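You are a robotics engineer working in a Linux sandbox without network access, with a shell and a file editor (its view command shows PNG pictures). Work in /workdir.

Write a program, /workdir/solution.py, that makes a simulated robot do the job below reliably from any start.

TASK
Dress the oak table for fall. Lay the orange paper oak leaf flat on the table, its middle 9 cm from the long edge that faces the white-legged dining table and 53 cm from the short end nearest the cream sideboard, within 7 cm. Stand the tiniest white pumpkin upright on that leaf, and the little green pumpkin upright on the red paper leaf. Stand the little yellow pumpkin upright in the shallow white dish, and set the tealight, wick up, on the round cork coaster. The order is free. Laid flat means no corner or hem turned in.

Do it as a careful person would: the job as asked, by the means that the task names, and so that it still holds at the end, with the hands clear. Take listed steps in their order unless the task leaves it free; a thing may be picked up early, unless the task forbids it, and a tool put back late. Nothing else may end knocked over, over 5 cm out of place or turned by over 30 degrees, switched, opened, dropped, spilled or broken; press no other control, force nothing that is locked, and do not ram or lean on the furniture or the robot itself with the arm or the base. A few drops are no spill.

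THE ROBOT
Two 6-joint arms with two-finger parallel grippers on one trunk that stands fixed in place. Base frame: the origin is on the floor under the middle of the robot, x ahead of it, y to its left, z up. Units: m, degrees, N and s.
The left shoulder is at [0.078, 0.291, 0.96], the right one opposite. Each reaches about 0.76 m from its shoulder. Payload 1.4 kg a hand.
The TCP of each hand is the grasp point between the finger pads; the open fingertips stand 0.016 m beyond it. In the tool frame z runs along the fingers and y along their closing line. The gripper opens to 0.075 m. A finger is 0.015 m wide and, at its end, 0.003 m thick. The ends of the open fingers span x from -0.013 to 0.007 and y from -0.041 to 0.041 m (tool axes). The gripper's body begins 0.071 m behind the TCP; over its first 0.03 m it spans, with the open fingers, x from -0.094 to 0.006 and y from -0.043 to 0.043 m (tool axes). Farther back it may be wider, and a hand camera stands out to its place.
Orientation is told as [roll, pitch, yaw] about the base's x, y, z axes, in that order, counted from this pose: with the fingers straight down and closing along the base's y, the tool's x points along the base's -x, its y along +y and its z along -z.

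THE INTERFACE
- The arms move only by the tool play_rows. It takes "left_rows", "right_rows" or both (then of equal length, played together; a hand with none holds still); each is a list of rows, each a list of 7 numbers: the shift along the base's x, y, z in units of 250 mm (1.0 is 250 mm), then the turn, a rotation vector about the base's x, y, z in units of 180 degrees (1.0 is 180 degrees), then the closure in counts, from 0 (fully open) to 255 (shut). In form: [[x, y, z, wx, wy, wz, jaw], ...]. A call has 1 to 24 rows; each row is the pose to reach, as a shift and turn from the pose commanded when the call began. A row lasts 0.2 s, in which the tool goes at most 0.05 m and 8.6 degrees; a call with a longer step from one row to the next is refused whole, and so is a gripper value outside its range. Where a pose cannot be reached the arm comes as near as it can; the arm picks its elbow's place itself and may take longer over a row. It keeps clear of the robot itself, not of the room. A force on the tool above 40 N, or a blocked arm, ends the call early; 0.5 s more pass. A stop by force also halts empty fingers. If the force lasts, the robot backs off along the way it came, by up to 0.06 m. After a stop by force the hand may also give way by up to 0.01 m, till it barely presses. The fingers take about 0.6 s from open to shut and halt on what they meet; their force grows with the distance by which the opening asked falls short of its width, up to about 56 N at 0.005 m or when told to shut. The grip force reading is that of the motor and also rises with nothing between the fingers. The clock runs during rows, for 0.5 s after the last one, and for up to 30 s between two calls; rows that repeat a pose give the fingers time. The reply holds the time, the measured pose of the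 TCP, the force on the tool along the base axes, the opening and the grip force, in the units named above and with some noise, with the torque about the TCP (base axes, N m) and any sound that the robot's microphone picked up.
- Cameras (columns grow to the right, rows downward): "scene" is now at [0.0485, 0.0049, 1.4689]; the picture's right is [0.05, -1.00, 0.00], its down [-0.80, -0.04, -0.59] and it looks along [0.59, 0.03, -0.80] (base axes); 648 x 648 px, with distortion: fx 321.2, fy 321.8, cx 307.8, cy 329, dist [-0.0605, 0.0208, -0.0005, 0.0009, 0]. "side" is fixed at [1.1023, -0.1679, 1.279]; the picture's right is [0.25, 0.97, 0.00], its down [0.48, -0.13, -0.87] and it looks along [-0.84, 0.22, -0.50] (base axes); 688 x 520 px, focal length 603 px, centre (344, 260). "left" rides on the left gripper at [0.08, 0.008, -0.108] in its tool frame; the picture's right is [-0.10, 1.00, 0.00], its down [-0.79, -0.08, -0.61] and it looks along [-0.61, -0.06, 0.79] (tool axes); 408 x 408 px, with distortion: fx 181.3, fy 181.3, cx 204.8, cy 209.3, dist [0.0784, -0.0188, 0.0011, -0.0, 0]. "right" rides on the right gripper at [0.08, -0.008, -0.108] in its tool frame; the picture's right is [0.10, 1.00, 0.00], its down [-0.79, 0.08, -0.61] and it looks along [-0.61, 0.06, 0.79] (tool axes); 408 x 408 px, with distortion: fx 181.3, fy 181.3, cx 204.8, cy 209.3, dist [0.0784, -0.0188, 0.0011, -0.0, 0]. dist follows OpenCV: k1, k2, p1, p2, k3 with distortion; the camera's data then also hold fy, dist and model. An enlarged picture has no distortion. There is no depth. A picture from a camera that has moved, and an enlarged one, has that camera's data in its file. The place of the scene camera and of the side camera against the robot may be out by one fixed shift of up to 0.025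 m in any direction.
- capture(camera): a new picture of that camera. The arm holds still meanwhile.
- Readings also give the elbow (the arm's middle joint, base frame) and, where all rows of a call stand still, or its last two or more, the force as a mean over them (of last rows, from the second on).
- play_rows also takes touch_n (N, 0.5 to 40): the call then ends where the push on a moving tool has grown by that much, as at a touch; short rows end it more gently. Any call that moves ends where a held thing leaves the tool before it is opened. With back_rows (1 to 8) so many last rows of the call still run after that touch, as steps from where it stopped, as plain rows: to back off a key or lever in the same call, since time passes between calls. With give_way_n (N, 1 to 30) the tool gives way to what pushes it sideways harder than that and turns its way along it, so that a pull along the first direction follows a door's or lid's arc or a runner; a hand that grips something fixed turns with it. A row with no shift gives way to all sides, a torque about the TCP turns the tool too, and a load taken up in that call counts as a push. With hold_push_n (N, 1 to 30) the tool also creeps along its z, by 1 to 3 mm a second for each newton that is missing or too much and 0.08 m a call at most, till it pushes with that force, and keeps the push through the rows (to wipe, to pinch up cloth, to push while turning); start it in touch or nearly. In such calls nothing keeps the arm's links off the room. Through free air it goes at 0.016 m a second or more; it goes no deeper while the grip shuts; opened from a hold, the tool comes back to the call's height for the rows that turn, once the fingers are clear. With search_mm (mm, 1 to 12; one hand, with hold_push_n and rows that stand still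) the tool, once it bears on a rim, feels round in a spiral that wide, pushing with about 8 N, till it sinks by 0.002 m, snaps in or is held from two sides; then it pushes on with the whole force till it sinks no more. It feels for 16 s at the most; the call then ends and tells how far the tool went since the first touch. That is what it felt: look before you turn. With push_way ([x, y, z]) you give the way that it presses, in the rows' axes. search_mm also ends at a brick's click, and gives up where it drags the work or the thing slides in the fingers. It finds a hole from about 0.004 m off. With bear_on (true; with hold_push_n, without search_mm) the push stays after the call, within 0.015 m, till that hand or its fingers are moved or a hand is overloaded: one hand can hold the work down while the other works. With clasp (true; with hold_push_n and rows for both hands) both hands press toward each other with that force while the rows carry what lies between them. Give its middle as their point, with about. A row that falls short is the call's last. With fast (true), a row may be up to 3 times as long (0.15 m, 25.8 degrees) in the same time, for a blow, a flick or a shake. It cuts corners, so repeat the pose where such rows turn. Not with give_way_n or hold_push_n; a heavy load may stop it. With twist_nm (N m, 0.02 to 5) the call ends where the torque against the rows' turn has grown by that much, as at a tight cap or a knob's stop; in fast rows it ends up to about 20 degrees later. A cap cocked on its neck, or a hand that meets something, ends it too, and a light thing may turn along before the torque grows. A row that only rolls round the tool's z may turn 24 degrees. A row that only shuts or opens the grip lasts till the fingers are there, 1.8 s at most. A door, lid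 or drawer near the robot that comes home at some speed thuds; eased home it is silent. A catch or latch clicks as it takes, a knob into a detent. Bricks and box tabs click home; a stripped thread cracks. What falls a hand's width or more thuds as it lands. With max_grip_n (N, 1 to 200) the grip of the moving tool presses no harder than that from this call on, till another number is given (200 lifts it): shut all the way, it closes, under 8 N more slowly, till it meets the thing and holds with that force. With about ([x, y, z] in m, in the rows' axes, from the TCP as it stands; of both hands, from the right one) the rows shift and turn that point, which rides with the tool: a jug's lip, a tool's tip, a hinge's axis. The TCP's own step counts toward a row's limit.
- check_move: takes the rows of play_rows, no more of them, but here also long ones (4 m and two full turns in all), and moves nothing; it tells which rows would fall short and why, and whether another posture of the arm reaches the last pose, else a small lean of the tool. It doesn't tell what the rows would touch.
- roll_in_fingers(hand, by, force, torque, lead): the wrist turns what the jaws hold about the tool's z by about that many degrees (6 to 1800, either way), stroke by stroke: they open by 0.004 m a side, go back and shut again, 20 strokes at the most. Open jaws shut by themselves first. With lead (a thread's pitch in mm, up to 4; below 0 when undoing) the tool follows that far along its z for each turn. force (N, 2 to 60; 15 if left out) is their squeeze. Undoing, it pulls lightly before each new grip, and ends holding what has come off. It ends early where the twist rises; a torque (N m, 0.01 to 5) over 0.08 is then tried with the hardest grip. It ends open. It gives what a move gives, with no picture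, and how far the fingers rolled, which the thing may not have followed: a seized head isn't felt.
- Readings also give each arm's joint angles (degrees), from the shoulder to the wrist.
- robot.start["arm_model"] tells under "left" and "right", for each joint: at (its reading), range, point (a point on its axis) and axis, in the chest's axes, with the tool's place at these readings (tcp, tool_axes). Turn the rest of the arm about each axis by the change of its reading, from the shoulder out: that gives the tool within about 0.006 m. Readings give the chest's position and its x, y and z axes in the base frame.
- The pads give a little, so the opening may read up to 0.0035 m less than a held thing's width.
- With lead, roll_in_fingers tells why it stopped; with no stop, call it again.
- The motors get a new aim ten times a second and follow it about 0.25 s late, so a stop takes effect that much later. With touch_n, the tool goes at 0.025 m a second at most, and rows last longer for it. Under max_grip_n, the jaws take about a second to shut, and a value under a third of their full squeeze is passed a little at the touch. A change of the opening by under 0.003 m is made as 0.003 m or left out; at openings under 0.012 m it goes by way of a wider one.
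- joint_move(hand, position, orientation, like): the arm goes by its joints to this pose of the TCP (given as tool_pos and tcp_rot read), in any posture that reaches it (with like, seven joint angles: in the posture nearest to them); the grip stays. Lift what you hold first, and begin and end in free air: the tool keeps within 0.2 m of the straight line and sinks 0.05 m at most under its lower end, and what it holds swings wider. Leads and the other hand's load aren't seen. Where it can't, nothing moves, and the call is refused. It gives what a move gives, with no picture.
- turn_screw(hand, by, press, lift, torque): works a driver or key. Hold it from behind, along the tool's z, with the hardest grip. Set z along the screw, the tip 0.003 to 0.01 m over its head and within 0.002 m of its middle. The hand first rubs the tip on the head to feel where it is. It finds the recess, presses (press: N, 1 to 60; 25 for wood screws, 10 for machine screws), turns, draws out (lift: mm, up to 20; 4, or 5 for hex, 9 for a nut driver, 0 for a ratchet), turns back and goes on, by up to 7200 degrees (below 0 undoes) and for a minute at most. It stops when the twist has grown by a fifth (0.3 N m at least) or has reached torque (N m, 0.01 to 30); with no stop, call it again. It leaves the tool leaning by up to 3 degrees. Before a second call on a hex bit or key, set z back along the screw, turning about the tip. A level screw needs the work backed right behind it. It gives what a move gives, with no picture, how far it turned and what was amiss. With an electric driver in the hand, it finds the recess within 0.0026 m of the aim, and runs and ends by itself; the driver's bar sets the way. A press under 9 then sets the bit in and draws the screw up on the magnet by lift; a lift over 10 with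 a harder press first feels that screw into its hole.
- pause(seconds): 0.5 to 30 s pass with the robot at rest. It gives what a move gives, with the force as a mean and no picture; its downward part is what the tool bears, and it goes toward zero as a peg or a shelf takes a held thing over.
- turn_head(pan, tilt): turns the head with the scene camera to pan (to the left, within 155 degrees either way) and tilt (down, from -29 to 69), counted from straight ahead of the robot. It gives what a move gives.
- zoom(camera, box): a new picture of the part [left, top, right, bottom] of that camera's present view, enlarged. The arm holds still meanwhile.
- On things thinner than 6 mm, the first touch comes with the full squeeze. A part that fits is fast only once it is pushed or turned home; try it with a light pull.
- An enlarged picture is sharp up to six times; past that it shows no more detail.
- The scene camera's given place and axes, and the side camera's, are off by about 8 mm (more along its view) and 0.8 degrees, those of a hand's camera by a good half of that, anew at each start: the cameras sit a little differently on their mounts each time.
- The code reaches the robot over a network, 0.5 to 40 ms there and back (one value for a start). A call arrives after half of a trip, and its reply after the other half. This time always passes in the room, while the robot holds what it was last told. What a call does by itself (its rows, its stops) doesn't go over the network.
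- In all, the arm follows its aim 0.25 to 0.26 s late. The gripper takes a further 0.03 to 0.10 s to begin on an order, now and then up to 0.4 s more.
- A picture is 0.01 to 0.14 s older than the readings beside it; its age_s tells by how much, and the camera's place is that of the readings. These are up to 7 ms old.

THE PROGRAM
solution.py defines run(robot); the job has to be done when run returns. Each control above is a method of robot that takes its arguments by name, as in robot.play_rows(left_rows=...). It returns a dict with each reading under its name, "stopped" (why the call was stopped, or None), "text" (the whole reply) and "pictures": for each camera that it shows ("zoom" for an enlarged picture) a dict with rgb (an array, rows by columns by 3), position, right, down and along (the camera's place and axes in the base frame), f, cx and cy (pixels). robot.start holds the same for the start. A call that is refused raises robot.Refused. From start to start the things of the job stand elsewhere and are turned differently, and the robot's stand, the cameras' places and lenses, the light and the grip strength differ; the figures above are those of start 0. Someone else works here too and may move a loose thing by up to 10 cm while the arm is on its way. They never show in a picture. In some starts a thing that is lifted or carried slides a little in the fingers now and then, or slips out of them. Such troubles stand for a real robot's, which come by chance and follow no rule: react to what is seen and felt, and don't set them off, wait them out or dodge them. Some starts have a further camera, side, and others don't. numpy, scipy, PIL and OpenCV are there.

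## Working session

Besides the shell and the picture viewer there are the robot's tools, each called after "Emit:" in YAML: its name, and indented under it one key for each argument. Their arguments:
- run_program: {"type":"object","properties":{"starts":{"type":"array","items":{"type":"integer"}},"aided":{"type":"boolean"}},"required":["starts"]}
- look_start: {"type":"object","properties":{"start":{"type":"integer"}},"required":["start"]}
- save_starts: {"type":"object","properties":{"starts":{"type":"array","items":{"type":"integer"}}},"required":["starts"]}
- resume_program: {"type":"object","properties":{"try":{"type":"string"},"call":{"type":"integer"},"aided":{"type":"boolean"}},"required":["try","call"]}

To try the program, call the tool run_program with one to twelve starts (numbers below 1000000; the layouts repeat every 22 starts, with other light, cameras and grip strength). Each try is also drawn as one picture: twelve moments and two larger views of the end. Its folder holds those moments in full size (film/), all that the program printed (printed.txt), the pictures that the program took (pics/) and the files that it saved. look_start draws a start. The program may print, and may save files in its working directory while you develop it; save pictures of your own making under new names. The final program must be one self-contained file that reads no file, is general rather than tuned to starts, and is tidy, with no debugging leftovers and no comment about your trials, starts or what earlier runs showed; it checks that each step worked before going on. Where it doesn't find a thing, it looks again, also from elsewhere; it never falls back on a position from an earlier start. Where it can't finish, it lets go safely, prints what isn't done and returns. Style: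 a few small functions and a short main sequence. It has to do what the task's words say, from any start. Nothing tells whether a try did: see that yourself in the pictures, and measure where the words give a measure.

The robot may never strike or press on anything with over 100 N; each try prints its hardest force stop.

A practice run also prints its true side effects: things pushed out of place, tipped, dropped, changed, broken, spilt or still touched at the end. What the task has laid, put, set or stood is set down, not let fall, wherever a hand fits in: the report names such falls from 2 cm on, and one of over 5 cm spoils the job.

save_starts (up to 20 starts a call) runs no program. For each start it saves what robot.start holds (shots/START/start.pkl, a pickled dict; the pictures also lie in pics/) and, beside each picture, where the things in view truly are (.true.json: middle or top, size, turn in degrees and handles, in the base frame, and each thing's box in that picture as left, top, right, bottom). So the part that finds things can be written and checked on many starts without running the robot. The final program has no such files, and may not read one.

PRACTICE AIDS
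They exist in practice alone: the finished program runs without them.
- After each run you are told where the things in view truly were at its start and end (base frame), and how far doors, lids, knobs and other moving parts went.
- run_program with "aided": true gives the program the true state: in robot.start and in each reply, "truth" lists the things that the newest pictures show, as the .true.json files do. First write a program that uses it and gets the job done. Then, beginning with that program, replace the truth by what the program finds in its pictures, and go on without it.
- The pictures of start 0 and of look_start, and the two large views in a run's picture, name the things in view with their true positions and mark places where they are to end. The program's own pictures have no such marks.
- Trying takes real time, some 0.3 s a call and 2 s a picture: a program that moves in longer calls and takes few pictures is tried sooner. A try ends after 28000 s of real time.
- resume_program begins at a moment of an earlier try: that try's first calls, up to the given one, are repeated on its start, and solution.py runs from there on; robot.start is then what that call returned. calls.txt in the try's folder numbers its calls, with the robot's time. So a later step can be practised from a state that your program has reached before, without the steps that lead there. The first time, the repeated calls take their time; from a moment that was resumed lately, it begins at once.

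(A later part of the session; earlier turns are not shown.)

```bash
cd /workdir; mkdir -p tools view; cat > tools/summ.py <<'E'
import json,glob,pickle
for s in range(40):
    d=pickle.load(open(f'shots/{s}/start.pkl','rb'))
    T={}
    for f in glob.glob(f'shots/{s}/pics/*.true.json'):
        for t in json.load(open(f))['things']:
            k=t['name']+('' if 'centre' in t else '^')
            T[k]=t
    print(s,list(d['pictures']),d['head pan, tilt'],d['chest position'],d['chest axes'][0], d['left_tool_pos'], d['right_tool_pos'])
    if s<24:
      for k in sorted(T):
        t=T[k]; print('    ',k,t.get('centre',t.get('top')),t.get('size'),t.get('yaw'),t.get('tilt'))
E
python3 tools/summ.py
```

```text
0 ['scene', 'right', 'left', 'side'] [3.0, 53.6] [-0.0001, -0.0, 0.96] [1.0, -0.0004, 0.0] [0.2948, 0.1546, 1.002] [0.2645, -0.0701, 1.0017]
     candle dish^ [0.43, 0.17, 0.786] [0.07, 0.07] 180.0 None
     coaster [0.66, 0.05, 0.783] [0.1, 0.1, 0.006] 180.0 0
     coaster^ [0.66, 0.05, 0.786] [0.08, 0.08] 180.0 None
     little green pumpkin [0.675, 0.156, 0.813] [0.066, 0.065, 0.066] 115.0 0
     little yellow pumpkin [0.447, 0.357, 0.811] [0.07, 0.068, 0.062] 5.0 0
     paper oak leaf [0.424, -0.299, 0.78] None None None
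     red paper leaf [0.615, 0.29, 0.78] None None None
     table edge near the pumpkin candle^ [0.42, -0.12, 0.78] [0.14, 0.16] 180.0 None
     tealight [0.683, -0.103, 0.788] [0.038, 0.038, 0.017] -140.0 0
     tiny white pumpkin [0.453, 0.013, 0.806] [0.052, 0.055, 0.052] -94.0 0
     white candle dish [0.43, 0.17, 0.79] [0.15, 0.148, 0.02] 180.0 0
1 ['scene', 'right', 'left', 'side'] [4.3, 59.0] [-0.0001, -0.0, 0.96] [1.0, -0.0004, 0.0] [0.2871, 0.1685, 1.0018] [0.2656, -0.0648, 1.002]
     brown carved bookend [0.554, -0.328, 0.878] [0.183, 0.278, 0.195] 180.0 0
     candle dish^ [0.38, 0.17, 0.786] [0.07, 0.07] 180.0 None
     coaster [0.61, 0.05, 0.783] [0.1, 0.1, 0.006] 180.0 0
     coaster^ [0.61, 0.05, 0.786] [0.08, 0.08] 180.0 None
     little green pumpkin [0.526, 0.158, 0.813] [0.066, 0.065, 0.066] -32.0 0
     little yellow pumpkin [0.377, 0.367, 0.811] [0.07, 0.068, 0.062] -40.0 0
     paper oak leaf [0.374, -0.299, 0.78] None None None
     red paper leaf [0.565, 0.29, 0.78] None None None
     table edge near the pumpkin candle^ [0.37, -0.12, 0.78] [0.14, 0.16] 180.0 None
     tealight [0.451, -0.039, 0.788] [0.038, 0.038, 0.017] -91.0 0
     tiny white pumpkin [0.43, 0.045, 0.806] [0.052, 0.055, 0.052] 81.0 0
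     white candle dish [0.38, 0.17, 0.79] [0.15, 0.148, 0.02] 180.0 0
2 ['scene', 'right', 'left', 'side'] [3.3, 59.4] [-0.0001, 0.0, 0.9599] [1.0, -0.0004, 0.0] [0.3028, 0.1399, 1.002] [0.2647, -0.0633, 1.0023]
     candle dish^ [0.43, 0.17, 0.786] [0.07, 0.07] 180.0 None
     coaster [0.66, 0.05, 0.783] [0.1, 0.1, 0.006] 180.0 0
     coaster^ [0.66, 0.05, 0.786] [0.08, 0.08] 180.0 None
     little green pumpkin [0.643, 0.174, 0.813] [0.066, 0.065, 0.066] -16.0 0
     little yellow pumpkin [0.386, 0.342, 0.811] [0.07, 0.068, 0.062] 65.0 0
     paper oak leaf [0.424, -0.299, 0.78] None None None
     red paper leaf [0.615, 0.29, 0.78] None None None
     table edge near the pumpkin candle^ [0.42, -0.12, 0.78] [0.14, 0.16] 180.0 None
     tealight [0.7, -0.121, 0.788] [0.038, 0.038, 0.017] 154.0 0
     tiny white pumpkin [0.484, 0.018, 0.806] [0.052, 0.055, 0.052] -108.0 0
     white candle dish [0.43, 0.17, 0.79] [0.15, 0.148, 0.02] 180.0 0
3 ['scene', 'right', 'left', 'side'] [-2.7, 58.7] [-0.0001, -0.0001, 0.96] [1.0, 0.0, 0.0] [0.2932, 0.1576, 1.0022] [0.2573, -0.09, 1.0016]
     candle dish^ [0.48, 0.17, 0.786] [0.07, 0.07] -180.0 None
     coaster^ [0.71, 0.05, 0.786] [0.08, 0.08] -180.0 None
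     little green pumpkin [0.623, 0.149, 0.813] [0.066, 0.065, 0.066] 87.0 0
     little yellow pumpkin [0.511, 0.308, 0.811] [0.07, 0.068, 0.062] 56.0 0
     paper oak leaf [0.475, -0.299, 0.78] None None None
     red paper leaf [0.665, 0.29, 0.78] None None None
     table edge near the pumpkin candle^ [0.47, -0.12, 0.78] [0.14, 0.16] -180.0 None
     tealight [0.704, -0.103, 0.788] [0.038, 0.038, 0.017] -145.0 0
     tiny white pumpkin [0.544, -0.027, 0.806] [0.052, 0.055, 0.052] -134.0 0
     white candle dish [0.48, 0.17, 0.79] [0.15, 0.148, 0.02] -180.0 0
4 ['scene', 'right', 'left', 'side'] [-5.2, 60.2] [-0.0001, 0.0, 0.96] [1.0, -0.0004, 0.0] [0.306, 0.1298, 1.0025] [0.2906, -0.1594, 1.0014]
     candle dish^ [0.48, 0.12, 0.786] [0.07, 0.07] 180.0 None
     coaster^ [0.71, 0.0, 0.786] [0.08, 0.08] 180.0 None
     little green pumpkin [0.711, 0.113, 0.813] [0.066, 0.065, 0.066] -53.0 0
     little yellow pumpkin [0.444, 0.281, 0.811] [0.07, 0.068, 0.062] -103.0 0
     paper oak leaf [0.474, -0.349, 0.78] None None None
     red paper leaf [0.665, 0.24, 0.78] None None None
     table edge near the pumpkin candle^ [0.47, -0.17, 0.78] [0.14, 0.16] 180.0 None
     tealight [0.721, -0.166, 0.788] [0.038, 0.038, 0.017] -175.0 0
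     tiny white pumpkin [0.596, -0.023, 0.806] [0.052, 0.055, 0.052] -25.0 0
     white candle dish [0.48, 0.12, 0.79] [0.15, 0.148, 0.02] 180.0 0
5 ['scene', 'right', 'left', 'side'] [-8.8, 56.0] [0.0, -0.0001, 0.96] [1.0, -0.0004, 0.0] [0.257, 0.0931, 1.0011] [0.2886, -0.1658, 1.0017]
     blue pumpkin lid [0.395, -0.53, 0.822] [0.11, 0.11, 0.084] 144.0 0
     brown carved bookend [0.604, -0.378, 0.878] [0.183, 0.278, 0.195] 180.0 0
     candle dish^ [0.43, 0.12, 0.786] [0.07, 0.07] 180.0 None
     coaster^ [0.66, 0.0, 0.786] [0.08, 0.08] 180.0 None
     little green pumpkin [0.592, 0.098, 0.813] [0.066, 0.065, 0.066] -95.0 0
     little yellow pumpkin [0.495, 0.259, 0.811] [0.07, 0.068, 0.062] 87.0 0
     paper oak leaf [0.424, -0.349, 0.78] None None None
     red paper leaf [0.615, 0.24, 0.78] None None None
     table edge near the pumpkin candle^ [0.42, -0.17, 0.78] [0.14, 0.16] 180.0 None
     tealight [0.503, -0.146, 0.788] [0.038, 0.038, 0.017] 138.0 0
     tiny white pumpkin [0.519, -0.008, 0.806] [0.052, 0.055, 0.052] 72.0 0
     white candle dish [0.43, 0.12, 0.79] [0.15, 0.148, 0.02] 180.0 0
6 ['scene', 'right', 'left', 'side'] [-3.7, 49.8] [0.0001, -0.0001, 0.9601] [1.0, -0.0004, 0.0] [0.2583, 0.0934, 1.002] [0.2872, -0.17, 1.0022]
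     blue pumpkin lid [0.395, -0.53, 0.822] [0.11, 0.11, 0.084] 144.0 0
     brown carved bookend [0.604, -0.378, 0.878] [0.183, 0.278, 0.195] 180.0 0
     candle dish^ [0.43, 0.12, 0.786] [0.07, 0.07] 180.0 None
     coaster^ [0.66, 0.0, 0.786] [0.08, 0.08] 180.0 None
     little green pumpkin [0.646, 0.111, 0.813] [0.066, 0.065, 0.066] 101.0 0
     little yellow pumpkin [0.453, 0.255, 0.811] [0.07, 0.068, 0.062] 86.0 0
     paper oak leaf [0.424, -0.349, 0.78] None None None
     red paper leaf [0.615, 0.24, 0.78] None None None
     table edge near the pumpkin candle^ [0.42, -0.17, 0.78] [0.14, 0.16] 180.0 None
     tealight [0.559, -0.186, 0.788] [0.038, 0.038, 0.017] -23.0 0
     tiny white pumpkin [0.517, -0.041, 0.806] [0.052, 0.055, 0.052] 86.0 0
     white candle dish [0.43, 0.12, 0.79] [0.15, 0.148, 0.02] 180.0 0
7 ['scene', 'right', 'left', 'side'] [-4.9, 62.1] [0.0, -0.0001, 0.96] [1.0, -0.0004, 0.0] [0.2433, 0.1214, 1.0311] [0.304, -0.135, 1.002]
     blue pumpkin lid [0.395, -0.53, 0.822] [0.11, 0.11, 0.084] 144.0 0
     brown carved bookend [0.604, -0.378, 0.878] [0.183, 0.278, 0.195] 180.0 0
     candle dish^ [0.43, 0.12, 0.786] [0.07, 0.07] 180.0 None
     coaster [0.66, 0.0, 0.783] [0.1, 0.1, 0.006] 180.0 0
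     coaster^ [0.66, 0.0, 0.786] [0.08, 0.08] 180.0 None
     little green pumpkin [0.646, 0.123, 0.813] [0.066, 0.065, 0.066] -65.0 0
     little yellow pumpkin [0.432, 0.303, 0.811] [0.07, 0.068, 0.062] -161.0 0
     paper oak leaf [0.424, -0.349, 0.78] None None None
     red paper leaf [0.615, 0.24, 0.78] None None None
     table edge near the pumpkin candle^ [0.42, -0.17, 0.78] [0.14, 0.16] 180.0 None
     tealight [0.686, -0.178, 0.788] [0.038, 0.038, 0.017] -148.0 0
     tiny white pumpkin [0.46, -0.039, 0.806] [0.052, 0.055, 0.052] 38.0 0
     white candle dish [0.43, 0.12, 0.79] [0.15, 0.148, 0.02] 180.0 0
8 ['scene', 'right', 'left', 'side'] [-2.9, 50.0] [0.0001, -0.0001, 0.9598] [1.0, -0.0004, 0.0] [0.2615, 0.0807, 1.0025] [0.3023, -0.149, 1.0052]
     blue pumpkin lid [0.395, -0.53, 0.822] [0.11, 0.11, 0.084] 144.0 0
     brown carved bookend [0.604, -0.378, 0.878] [0.183, 0.278, 0.195] 180.0 0
     candle dish^ [0.43, 0.12, 0.786] [0.07, 0.07] 180.0 None
     coaster [0.66, 0.0, 0.783] [0.1, 0.1, 0.006] 180.0 0
     coaster^ [0.66, 0.0, 0.786] [0.08, 0.08] 180.0 None
     little green pumpkin [0.634, 0.108, 0.813] [0.066, 0.065, 0.066] -171.0 0
     little yellow pumpkin [0.444, 0.281, 0.811] [0.07, 0.068, 0.062] 143.0 0
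     paper oak leaf [0.424, -0.349, 0.78] None None None
     red paper leaf [0.615, 0.24, 0.78] None None None
     table edge near the pumpkin candle^ [0.42, -0.17, 0.78] [0.14, 0.16] 180.0 None
     tealight [0.606, -0.155, 0.788] [0.038, 0.038, 0.017] 152.0 0
     tiny white pumpkin [0.445, -0.031, 0.806] [0.052, 0.055, 0.052] -7.0 0
     white candle dish [0.43, 0.12, 0.79] [0.15, 0.148, 0.02] 180.0 0
9 ['scene', 'right', 'left', 'side'] [-4.5, 54.4] [0.0001, 0.0, 0.96] [1.0, -0.0004, 0.0] [0.305, 0.1303, 1.0022] [0.2871, -0.1705, 1.002]
     blue pumpkin lid [0.395, -0.53, 0.822] [0.11, 0.11, 0.084] 144.0 0
     brown carved bookend [0.604, -0.378, 0.878] [0.183, 0.278, 0.195] 180.0 0
     candle dish^ [0.43, 0.12, 0.786] [0.07, 0.07] 180.0 None
     coaster [0.66, 0.0, 0.783] [0.1, 0.1, 0.006] 180.0 0
     coaster^ [0.66, 0.0, 0.786] [0.08, 0.08] 180.0 None
     little green pumpkin [0.71, 0.122, 0.813] [0.066, 0.065, 0.066] -67.0 0
     little yellow pumpkin [0.445, 0.273, 0.811] [0.07, 0.068, 0.062] -92.0 0
     paper oak leaf [0.424, -0.349, 0.78] None None None
     red paper leaf [0.615, 0.24, 0.78] None None None
     table edge near the pumpkin candle^ [0.42, -0.17, 0.78] [0.14, 0.16] 180.0 None
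     tealight [0.662, -0.164, 0.788] [0.038, 0.038, 0.017] 11.0 0
     tiny white pumpkin [0.509, -0.125, 0.806] [0.052, 0.055, 0.052] 4.0 0
     white candle dish [0.43, 0.12, 0.79] [0.15, 0.148, 0.02] 180.0 0
10 ['scene', 'right', 'left', 'side'] [13.0, 52.1] [0.0001, -0.0, 0.9599] [1.0, 0.0, 0.0] [0.3002, 0.145, 1.0013] [0.2614, -0.0809, 1.0024]
     candle dish^ [0.431, 0.106, 0.786] [0.07, 0.07] -135.0 None
     coaster [0.679, 0.184, 0.783] [0.1, 0.1, 0.006] -135.0 0
     coaster^ [0.679, 0.184, 0.786] [0.08, 0.08] -135.0 None
     little green pumpkin [0.563, 0.16, 0.813] [0.066, 0.065, 0.066] 131.0 0
     little yellow pumpkin [0.335, 0.238, 0.811] [0.07, 0.068, 0.062] 122.0 0
     paper oak leaf [0.759, -0.229, 0.78] None None None
     red paper leaf [0.477, 0.322, 0.78] None None None
     table edge near the pumpkin candle^ [0.629, -0.106, 0.78] [0.14, 0.16] -135.0 None
     tealight [0.774, -0.011, 0.788] [0.038, 0.038, 0.017] -38.0 0
     tiny white pumpkin [0.606, -0.025, 0.806] [0.052, 0.055, 0.052] 36.0 0
     white candle dish [0.431, 0.106, 0.79] [0.15, 0.148, 0.02] -135.0 0
11 ['scene', 'right', 'left', 'side'] [-10.7, 58.0] [0.0002, -0.0, 0.9602] [1.0, -0.0004, 0.0] [0.2599, 0.093, 1.0287] [0.3256, -0.2216, 1.002]
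     blue pumpkin lid [0.345, -0.58, 0.822] [0.11, 0.11, 0.084] 144.0 0
     brown carved bookend [0.554, -0.428, 0.878] [0.183, 0.278, 0.195] 180.0 0
     candle dish^ [0.38, 0.07, 0.786] [0.07, 0.07] 180.0 None
     coaster [0.61, -0.05, 0.783] [0.1, 0.1, 0.006] 180.0 0
     coaster^ [0.61, -0.05, 0.786] [0.08, 0.08] 180.0 None
     little green pumpkin [0.582, 0.08, 0.813] [0.066, 0.065, 0.066] 99.0 0
     little yellow pumpkin [0.352, 0.206, 0.811] [0.07, 0.068, 0.062] 61.0 0
     paper oak leaf [0.374, -0.399, 0.78] None None None
     red paper leaf [0.565, 0.19, 0.78] None None None
     table edge near the pumpkin candle^ [0.37, -0.22, 0.78] [0.14, 0.16] 180.0 None
     tealight [0.502, -0.183, 0.788] [0.038, 0.038, 0.017] 160.0 0
     thin coverless book [0.557, -0.561, 0.865] [0.114, 0.021, 0.17] 180.0 0
     tiny white pumpkin [0.452, -0.087, 0.806] [0.052, 0.055, 0.052] -44.0 0
     white candle dish [0.38, 0.07, 0.79] [0.15, 0.148, 0.02] 180.0 0
12 ['scene', 'right', 'left', 'side'] [-1.5, 55.1] [0.0, -0.0, 0.9599] [1.0, 0.0, 0.0] [0.2922, 0.1581, 1.0018] [0.2628, -0.0748, 1.0018]
     candle dish^ [0.48, 0.17, 0.786] [0.07, 0.07] -180.0 None
     coaster^ [0.71, 0.05, 0.786] [0.08, 0.08] -180.0 None
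     little green pumpkin [0.703, 0.18, 0.813] [0.066, 0.065, 0.066] 94.0 0
     little yellow pumpkin [0.42, 0.321, 0.811] [0.07, 0.068, 0.062] 64.0 0
     paper oak leaf [0.475, -0.299, 0.78] None None None
     red paper leaf [0.665, 0.29, 0.78] None None None
     table edge near the pumpkin candle^ [0.47, -0.12, 0.78] [0.14, 0.16] -180.0 None
     tealight [0.624, -0.033, 0.788] [0.038, 0.038, 0.017] 88.0 0
     tiny white pumpkin [0.596, 0.109, 0.806] [0.052, 0.055, 0.052] 176.0 0
     white candle dish [0.48, 0.17, 0.79] [0.15, 0.148, 0.02] -180.0 0
13 ['scene', 'right', 'left', 'side'] [-0.8, 52.1] [0.0001, 0.0, 0.9599] [1.0, -0.0004, 0.0] [0.3062, 0.1352, 1.0021] [0.2647, -0.0683, 1.023]
     brown carved bookend [0.554, -0.328, 0.878] [0.183, 0.278, 0.195] 180.0 0
     candle dish^ [0.38, 0.17, 0.786] [0.07, 0.07] 180.0 None
     coaster [0.61, 0.05, 0.783] [0.1, 0.1, 0.006] 180.0 0
     coaster^ [0.61, 0.05, 0.786] [0.08, 0.08] 180.0 None
     little green pumpkin [0.601, 0.173, 0.813] [0.066, 0.065, 0.066] -118.0 0
     little yellow pumpkin [0.407, 0.365, 0.811] [0.07, 0.068, 0.062] 142.0 0
     paper oak leaf [0.374, -0.299, 0.78] None None None
     red paper leaf [0.565, 0.29, 0.78] None None None
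     table edge near the pumpkin candle^ [0.37, -0.12, 0.78] [0.14, 0.16] 180.0 None
     tealight [0.613, -0.129, 0.788] [0.038, 0.038, 0.017] -125.0 0
     tiny white pumpkin [0.493, -0.047, 0.806] [0.052, 0.055, 0.052] -178.0 0
     white candle dish [0.38, 0.17, 0.79] [0.15, 0.148, 0.02] 180.0 0
14 ['scene', 'right', 'left', 'side'] [-11.8, 64.2] [-0.0001, -0.0, 0.9601] [1.0, -0.0004, 0.0] [0.2676, 0.0579, 1.0022] [0.3458, -0.2367, 1.0023]
     blue pumpkin lid [0.345, -0.58, 0.822] [0.11, 0.11, 0.084] 144.0 0
     brown carved bookend [0.554, -0.428, 0.878] [0.183, 0.278, 0.195] 180.0 0
     candle dish^ [0.38, 0.07, 0.786] [0.07, 0.07] 180.0 None
     coaster [0.61, -0.05, 0.783] [0.1, 0.1, 0.006] 180.0 0
     coaster^ [0.61, -0.05, 0.786] [0.08, 0.08] 180.0 None
     glue-stained coverless book [0.558, -0.59, 0.86] [0.112, 0.037, 0.16] 180.0 0
     little green pumpkin [0.561, 0.061, 0.813] [0.066, 0.065, 0.066] -19.0 0
     little yellow pumpkin [0.41, 0.219, 0.811] [0.07, 0.068, 0.062] -60.0 0
     paper oak leaf [0.374, -0.399, 0.78] None None None
     red paper leaf [0.565, 0.19, 0.78] None None None
     table edge near the pumpkin candle^ [0.37, -0.22, 0.78] [0.14, 0.16] 180.0 None
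     tealight [0.699, -0.277, 0.788] [0.038, 0.038, 0.017] 133.0 0
     thin coverless book [0.557, -0.561, 0.865] [0.114, 0.021, 0.17] 180.0 0
     tiny white pumpkin [0.522, -0.17, 0.806] [0.052, 0.055, 0.052] -167.0 0
     white candle dish [0.38, 0.07, 0.79] [0.15, 0.148, 0.02] 180.0 0
15 ['scene', 'right', 'left', 'side'] [3.3, 45.5] [-0.0001, -0.0, 0.96] [1.0, 0.0, 0.0] [0.3034, 0.1425, 1.0022] [0.2637, -0.0736, 1.0018]
     candle dish^ [0.48, 0.17, 0.786] [0.07, 0.07] -180.0 None
     coaster^ [0.71, 0.05, 0.786] [0.08, 0.08] -180.0 None
     little green pumpkin [0.761, 0.162, 0.813] [0.066, 0.065, 0.066] 138.0 0
     little yellow pumpkin [0.461, 0.335, 0.811] [0.07, 0.068, 0.062] -107.0 0
     paper oak leaf [0.475, -0.299, 0.78] None None None
     red paper leaf [0.665, 0.29, 0.78] None None None
     table edge near the pumpkin candle^ [0.47, -0.12, 0.78] [0.14, 0.16] -180.0 None
     tealight [0.661, -0.108, 0.788] [0.038, 0.038, 0.017] 143.0 0
     tiny white pumpkin [0.655, 0.168, 0.806] [0.052, 0.055, 0.052] -59.0 0
     white candle dish [0.48, 0.17, 0.79] [0.15, 0.148, 0.02] -180.0 0
16 ['scene', 'right', 'left', 'side'] [2.8, 51.0] [0.0002, 0.0, 0.9601] [1.0, -0.0004, 0.0] [0.2949, 0.1564, 1.0021] [0.3041, -0.1415, 1.0052]
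     blue pumpkin lid [0.345, -0.48, 0.822] [0.11, 0.11, 0.084] 144.0 0
     brown carved bookend [0.554, -0.328, 0.878] [0.183, 0.278, 0.195] 180.0 0
     candle dish^ [0.38, 0.17, 0.786] [0.07, 0.07] 180.0 None
     coaster [0.61, 0.05, 0.783] [0.1, 0.1, 0.006] 180.0 0
     coaster^ [0.61, 0.05, 0.786] [0.08, 0.08] 180.0 None
     little green pumpkin [0.64, 0.161, 0.813] [0.066, 0.065, 0.066] 136.0 0
     little yellow pumpkin [0.399, 0.309, 0.811] [0.07, 0.068, 0.062] -46.0 0
     paper oak leaf [0.374, -0.299, 0.78] None None None
     red paper leaf [0.565, 0.29, 0.78] None None None
     table edge near the pumpkin candle^ [0.37, -0.12, 0.78] [0.14, 0.16] 180.0 None
     tealight [0.607, -0.119, 0.788] [0.038, 0.038, 0.017] 40.0 0
     thin coverless book [0.557, -0.461, 0.865] [0.114, 0.021, 0.17] 180.0 0
     tiny white pumpkin [0.506, -0.075, 0.806] [0.052, 0.055, 0.052] -11.0 0
     white candle dish [0.38, 0.17, 0.79] [0.15, 0.148, 0.02] 180.0 0
17 ['scene', 'right', 'left', 'side'] [-10.8, 54.4] [-0.0001, -0.0, 0.96] [1.0, -0.0004, 0.0] [0.2575, 0.0889, 1.0017] [0.2922, -0.1609, 1.002]
     brown carved bookend [0.554, -0.428, 0.878] [0.183, 0.278, 0.195] 180.0 0
     candle dish^ [0.38, 0.07, 0.786] [0.07, 0.07] 180.0 None
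     coaster [0.61, -0.05, 0.783] [0.1, 0.1, 0.006] 180.0 0
     coaster^ [0.61, -0.05, 0.786] [0.08, 0.08] 180.0 None
     little green pumpkin [0.59, 0.066, 0.813] [0.066, 0.065, 0.066] -29.0 0
     little yellow pumpkin [0.338, 0.255, 0.811] [0.07, 0.068, 0.062] -64.0 0
     paper oak leaf [0.374, -0.399, 0.78] None None None
     red paper leaf [0.565, 0.19, 0.78] None None None
     table edge near the pumpkin candle^ [0.37, -0.22, 0.78] [0.14, 0.16] 180.0 None
     tealight [0.516, -0.136, 0.788] [0.038, 0.038, 0.017] 24.0 0
     tiny white pumpkin [0.416, -0.094, 0.806] [0.052, 0.055, 0.052] -13.0 0
     white candle dish [0.38, 0.07, 0.79] [0.15, 0.148, 0.02] 180.0 0
18 ['scene', 'right', 'left', 'side'] [-1.5, 50.3] [0.0001, 0.0, 0.96] [1.0, -0.0004, 0.0] [0.3054, 0.133, 1.0024] [0.2531, -0.0998, 1.0219]
     candle dish^ [0.43, 0.12, 0.786] [0.07, 0.07] 180.0 None
     coaster [0.66, 0.0, 0.783] [0.1, 0.1, 0.006] 180.0 0
     coaster^ [0.66, 0.0, 0.786] [0.08, 0.08] 180.0 None
     little green pumpkin [0.624, 0.112, 0.813] [0.066, 0.065, 0.066] 6.0 0
     little yellow pumpkin [0.43, 0.293, 0.811] [0.07, 0.068, 0.062] -42.0 0
     paper oak leaf [0.424, -0.349, 0.78] None None None
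     red paper leaf [0.615, 0.24, 0.78] None None None
     table edge near the pumpkin candle^ [0.42, -0.17, 0.78] [0.14, 0.16] 180.0 None
     tealight [0.665, -0.105, 0.788] [0.038, 0.038, 0.017] -6.0 0
     tiny white pumpkin [0.495, -0.023, 0.806] [0.052, 0.055, 0.052] 156.0 0
     white candle dish [0.43, 0.12, 0.79] [0.15, 0.148, 0.02] 180.0 0
19 ['scene', 'right', 'left', 'side'] [36.2, 50.9] [0.0001, 0.0001, 0.9601] [1.0, 0.0, 0.0] [0.288, 0.4188, 1.001] [0.2735, 0.0008, 1.0022]
     candle dish^ [0.29, 0.389, 0.786] [0.07, 0.07] -135.0 None
     coaster [0.537, 0.467, 0.783] [0.1, 0.1, 0.006] -135.0 0
     coaster^ [0.537, 0.467, 0.786] [0.08, 0.08] -135.0 None
     little green pumpkin [0.498, 0.594, 0.813] [0.066, 0.065, 0.066] -25.0 0
     little yellow pumpkin [0.203, 0.523, 0.811] [0.07, 0.068, 0.062] -37.0 0
     paper oak leaf [0.617, 0.054, 0.78] None None None
     red paper leaf [0.336, 0.605, 0.78] None None None
     table edge near the pumpkin candle^ [0.488, 0.177, 0.78] [0.14, 0.16] -135.0 None
     tealight [0.507, 0.296, 0.788] [0.038, 0.038, 0.017] -57.0 0
     tiny white pumpkin [0.448, 0.344, 0.806] [0.052, 0.055, 0.052] 104.0 0
     white candle dish [0.29, 0.389, 0.79] [0.15, 0.148, 0.02] -135.0 0
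20 ['scene', 'right', 'left', 'side'] [-4.8, 49.1] [0.0, 0.0, 0.96] [1.0, -0.0004, 0.0] [0.3013, 0.1446, 1.0024] [0.3032, -0.1366, 1.0024]
     candle dish^ [0.48, 0.12, 0.786] [0.07, 0.07] 180.0 None
     coaster^ [0.71, 0.0, 0.786] [0.08, 0.08] 180.0 None
     little green pumpkin [0.752, 0.125, 0.813] [0.066, 0.065, 0.066] 70.0 0
     little yellow pumpkin [0.493, 0.293, 0.811] [0.07, 0.068, 0.062] 136.0 0
     paper oak leaf [0.474, -0.349, 0.78] None None None
     red paper leaf [0.665, 0.24, 0.78] None None None
     table edge near the pumpkin candle^ [0.47, -0.17, 0.78] [0.14, 0.16] 180.0 None
     tealight [0.672, -0.108, 0.788] [0.038, 0.038, 0.017] 161.0 0
     tiny white pumpkin [0.488, -0.006, 0.806] [0.052, 0.055, 0.052] -7.0 0
     white candle dish [0.48, 0.12, 0.79] [0.15, 0.148, 0.02] 180.0 0
21 ['scene', 'right', 'left', 'side'] [-8.1, 53.2] [0.0002, 0.0002, 0.9599] [1.0, -0.0004, 0.0] [0.2998, 0.1475, 1.0023] [0.3107, -0.1198, 1.0017]
     brown carved bookend [0.604, -0.378, 0.878] [0.183, 0.278, 0.195] 180.0 0
     candle dish^ [0.43, 0.12, 0.786] [0.07, 0.07] 180.0 None
     coaster [0.66, 0.0, 0.783] [0.1, 0.1, 0.006] 180.0 0
     coaster^ [0.66, 0.0, 0.786] [0.08, 0.08] 180.0 None
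     little green pumpkin [0.605, 0.121, 0.813] [0.066, 0.065, 0.066] -4.0 0
     little yellow pumpkin [0.458, 0.279, 0.811] [0.07, 0.068, 0.062] 85.0 0
     paper oak leaf [0.424, -0.349, 0.78] None None None
     red paper leaf [0.615, 0.24, 0.78] None None None
     table edge near the pumpkin candle^ [0.42, -0.17, 0.78] [0.14, 0.16] 180.0 None
     tealight [0.524, -0.199, 0.788] [0.038, 0.038, 0.017] -11.0 0
     tiny white pumpkin [0.444, -0.092, 0.806] [0.052, 0.055, 0.052] 48.0 0
     white candle dish [0.43, 0.12, 0.79] [0.15, 0.148, 0.02] 180.0 0
22 ['scene', 'right', 'left', 'side'] [5.3, 64.9] [0.0, -0.0, 0.9599] [1.0, -0.0004, 0.0] [0.2838, 0.175, 1.0282] [0.258, -0.0914, 1.0016]
     candle dish^ [0.43, 0.17, 0.786] [0.07, 0.07] 180.0 None
     coaster^ [0.66, 0.05, 0.786] [0.08, 0.08] 180.0 None
     little green pumpkin [0.675, 0.156, 0.813] [0.066, 0.065, 0.066] 115.0 0
     little yellow pumpkin [0.447, 0.357, 0.811] [0.07, 0.068, 0.062] 5.0 0
     paper oak leaf [0.424, -0.299, 0.78] None None None
     red paper leaf [0.615, 0.29, 0.78] None None None
     table edge near the pumpkin candle^ [0.42, -0.12, 0.78] [0.14, 0.16] 180.0 None
     tealight [0.683, -0.103, 0.788] [0.038, 0.038, 0.017] -140.0 0
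     tiny white pumpkin [0.453, 0.013, 0.806] [0.052, 0.055, 0.052] -94.0 0
     white candle dish [0.43, 0.17, 0.79] [0.15, 0.148, 0.02] 180.0 0
23 ['scene', 'right', 'left', 'side'] [2.2, 63.1] [-0.0001, -0.0002, 0.96] [1.0, 0.0, 0.0] [0.2951, 0.1577, 1.0017] [0.2548, -0.0953, 1.0024]
     blue pumpkin lid [0.345, -0.48, 0.822] [0.11, 0.11, 0.084] 144.0 0
     brown carved bookend [0.554, -0.327, 0.878] [0.183, 0.278, 0.195] -180.0 0
     candle dish^ [0.38, 0.17, 0.786] [0.07, 0.07] -180.0 None
     coaster [0.61, 0.05, 0.783] [0.1, 0.1, 0.006] -180.0 0
     coaster^ [0.61, 0.05, 0.786] [0.08, 0.08] -180.0 None
     little green pumpkin [0.526, 0.158, 0.813] [0.066, 0.065, 0.066] -32.0 0
     little yellow pumpkin [0.377, 0.367, 0.811] [0.07, 0.068, 0.062] -40.0 0
     paper oak leaf [0.375, -0.299, 0.78] None None None
     red paper leaf [0.565, 0.29, 0.78] None None None
     table edge near the pumpkin candle^ [0.37, -0.12, 0.78] [0.14, 0.16] -180.0 None
     tealight [0.451, -0.039, 0.788] [0.038, 0.038, 0.017] -91.0 0
     tiny white pumpkin [0.43, 0.045, 0.806] [0.052, 0.055, 0.052] 81.0 0
     white candle dish [0.38, 0.17, 0.79] [0.15, 0.148, 0.02] -180.0 0
24 ['scene', 'right', 'left', 'side'] [6.9, 54.4] [0.0001, -0.0, 0.96] [1.0, -0.0004, 0.0] [0.2952, 0.155, 1.0287] [0.2481, -0.1115, 1.0319]
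25 ['scene', 'right', 'left', 'side'] [-2.2, 55.1] [0.0, 0.0001, 0.96] [1.0, -0.0004, 0.0] [0.3013, 0.1408, 1.0022] [0.2977, -0.1447, 1.0029]
26 ['scene', 'right', 'left', 'side'] [-3.5, 52.2] [0.0001, 0.0001, 0.96] [1.0, -0.0004, 0.0] [0.3031, 0.1364, 1.0024] [0.2916, -0.1632, 1.0018]
27 ['scene', 'right', 'left', 'side'] [-6.3, 59.6] [0.0001, 0.0002, 0.96] [1.0, -0.0004, 0.0] [0.2569, 0.0911, 1.0264] [0.2475, -0.1183, 1.0257]
28 ['scene', 'right', 'left', 'side'] [-7.5, 62.5] [-0.0, 0.0001, 0.9601] [1.0, -0.0004, 0.0] [0.3021, 0.1426, 1.0022] [0.3044, -0.145, 1.0055]
29 ['scene', 'right', 'left', 'side'] [-0.3, 58.7] [0.0, 0.0, 0.9599] [1.0, -0.0004, 0.0] [0.3093, 0.122, 1.0025] [0.2428, -0.1224, 1.0337]
30 ['scene', 'right', 'left', 'side'] [-5.3, 65.0] [-0.0001, 0.0, 0.9599] [1.0, -0.0004, 0.0] [0.2972, 0.1516, 1.0025] [0.3048, -0.1372, 1.0016]
31 ['scene', 'right', 'left', 'side'] [-3.2, 52.1] [0.0, 0.0001, 0.9601] [1.0, -0.0004, 0.0] [0.2568, 0.0918, 1.0018] [0.3033, -0.1474, 1.0056]
32 ['scene', 'right', 'left', 'side'] [4.4, 50.1] [0.0, 0.0001, 0.9601] [1.0, 0.0, 0.0] [0.2884, 0.1667, 1.0012] [0.2599, -0.0839, 1.0022]
33 ['scene', 'right', 'left', 'side'] [-14.9, 66.5] [-0.0001, 0.0, 0.9601] [1.0, -0.0004, 0.0] [0.2679, 0.0593, 1.0032] [0.2905, -0.1621, 1.0015]
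34 ['scene', 'right', 'left', 'side'] [3.1, 49.1] [-0.0, -0.0001, 0.9599] [1.0, 0.0, 0.0] [0.2878, 0.1676, 1.0314] [0.2621, -0.0773, 1.0018]
35 ['scene', 'right', 'left', 'side'] [4.6, 61.2] [0.0002, -0.0001, 0.96] [1.0, -0.0004, 0.0] [0.2833, 0.1757, 1.0019] [0.31, -0.121, 1.0021]
36 ['scene', 'right', 'left', 'side'] [-8.4, 50.8] [0.0, 0.0001, 0.9601] [1.0, -0.0004, 0.0] [0.269, 0.0514, 1.0024] [0.3156, -0.236, 1.002]
37 ['scene', 'right', 'left', 'side'] [0.2, 57.8] [-0.0001, -0.0001, 0.96] [1.0, -0.0004, 0.0] [0.2917, 0.1592, 1.0022] [0.3095, -0.1262, 1.0022]
38 ['scene', 'right', 'left', 'side'] [-0.2, 55.5] [-0.0001, -0.0001, 0.9602] [1.0, -0.0004, 0.0] [0.3045, 0.1327, 1.0024] [0.3071, -0.1283, 1.0044]
39 ['scene', 'right', 'left', 'side'] [-4.4, 63.1] [-0.0001, -0.0, 0.96] [1.0, -0.0004, 0.0] [0.3075, 0.1227, 1.0017] [0.2967, -0.1522, 1.0021]
```

```bash
cd /workdir; cat > tools/mont.py <<'E'
import sys,cv2,numpy as np
def mont(files,cols,size,out,labels=None):
    ims=[]
    for i,f in enumerate(files):
        im=cv2.imread(f) if isinstance(f,str) else f
        if im is None: im=np.zeros((size,size,3),np.uint8)
        s=size/max(im.shape[:2]); im=cv2.resize(im,None,fx=s,fy=s,interpolation=cv2.INTER_AREA if s<1 else cv2.INTER_CUBIC)
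        c=np.zeros((size,size,3),np.uint8); c[:im.shape[0],:im.shape[1]]=im[:size,:size]
        lab=labels[i] if labels else (f[-28:] if isinstance(f,str) else str(i))
        cv2.putText(c,lab,(3,14),0,0.45,(0,255,0),1)
        ims.append(c)
    while len(ims)%cols: ims.append(np.zeros_like(ims[0]))
    cv2.imwrite(out,np.vstack([np.hstack(ims[i:i+cols]) for i in range(0,len(ims),cols)]))
if __name__=='__main__':
    mont(sys.argv[4:],int(sys.argv[2]),int(sys.argv[3]),sys.argv[1])
E
python3 tools/mont.py view/a.png 3 648 shots/{1,2,3,4,5,6}/pics/000_scene.png; python3 tools/mont.py view/b.png 3 648 shots/{1,2,3,4,5,6}/pics/000_side.png
```

```text
(no output)
```

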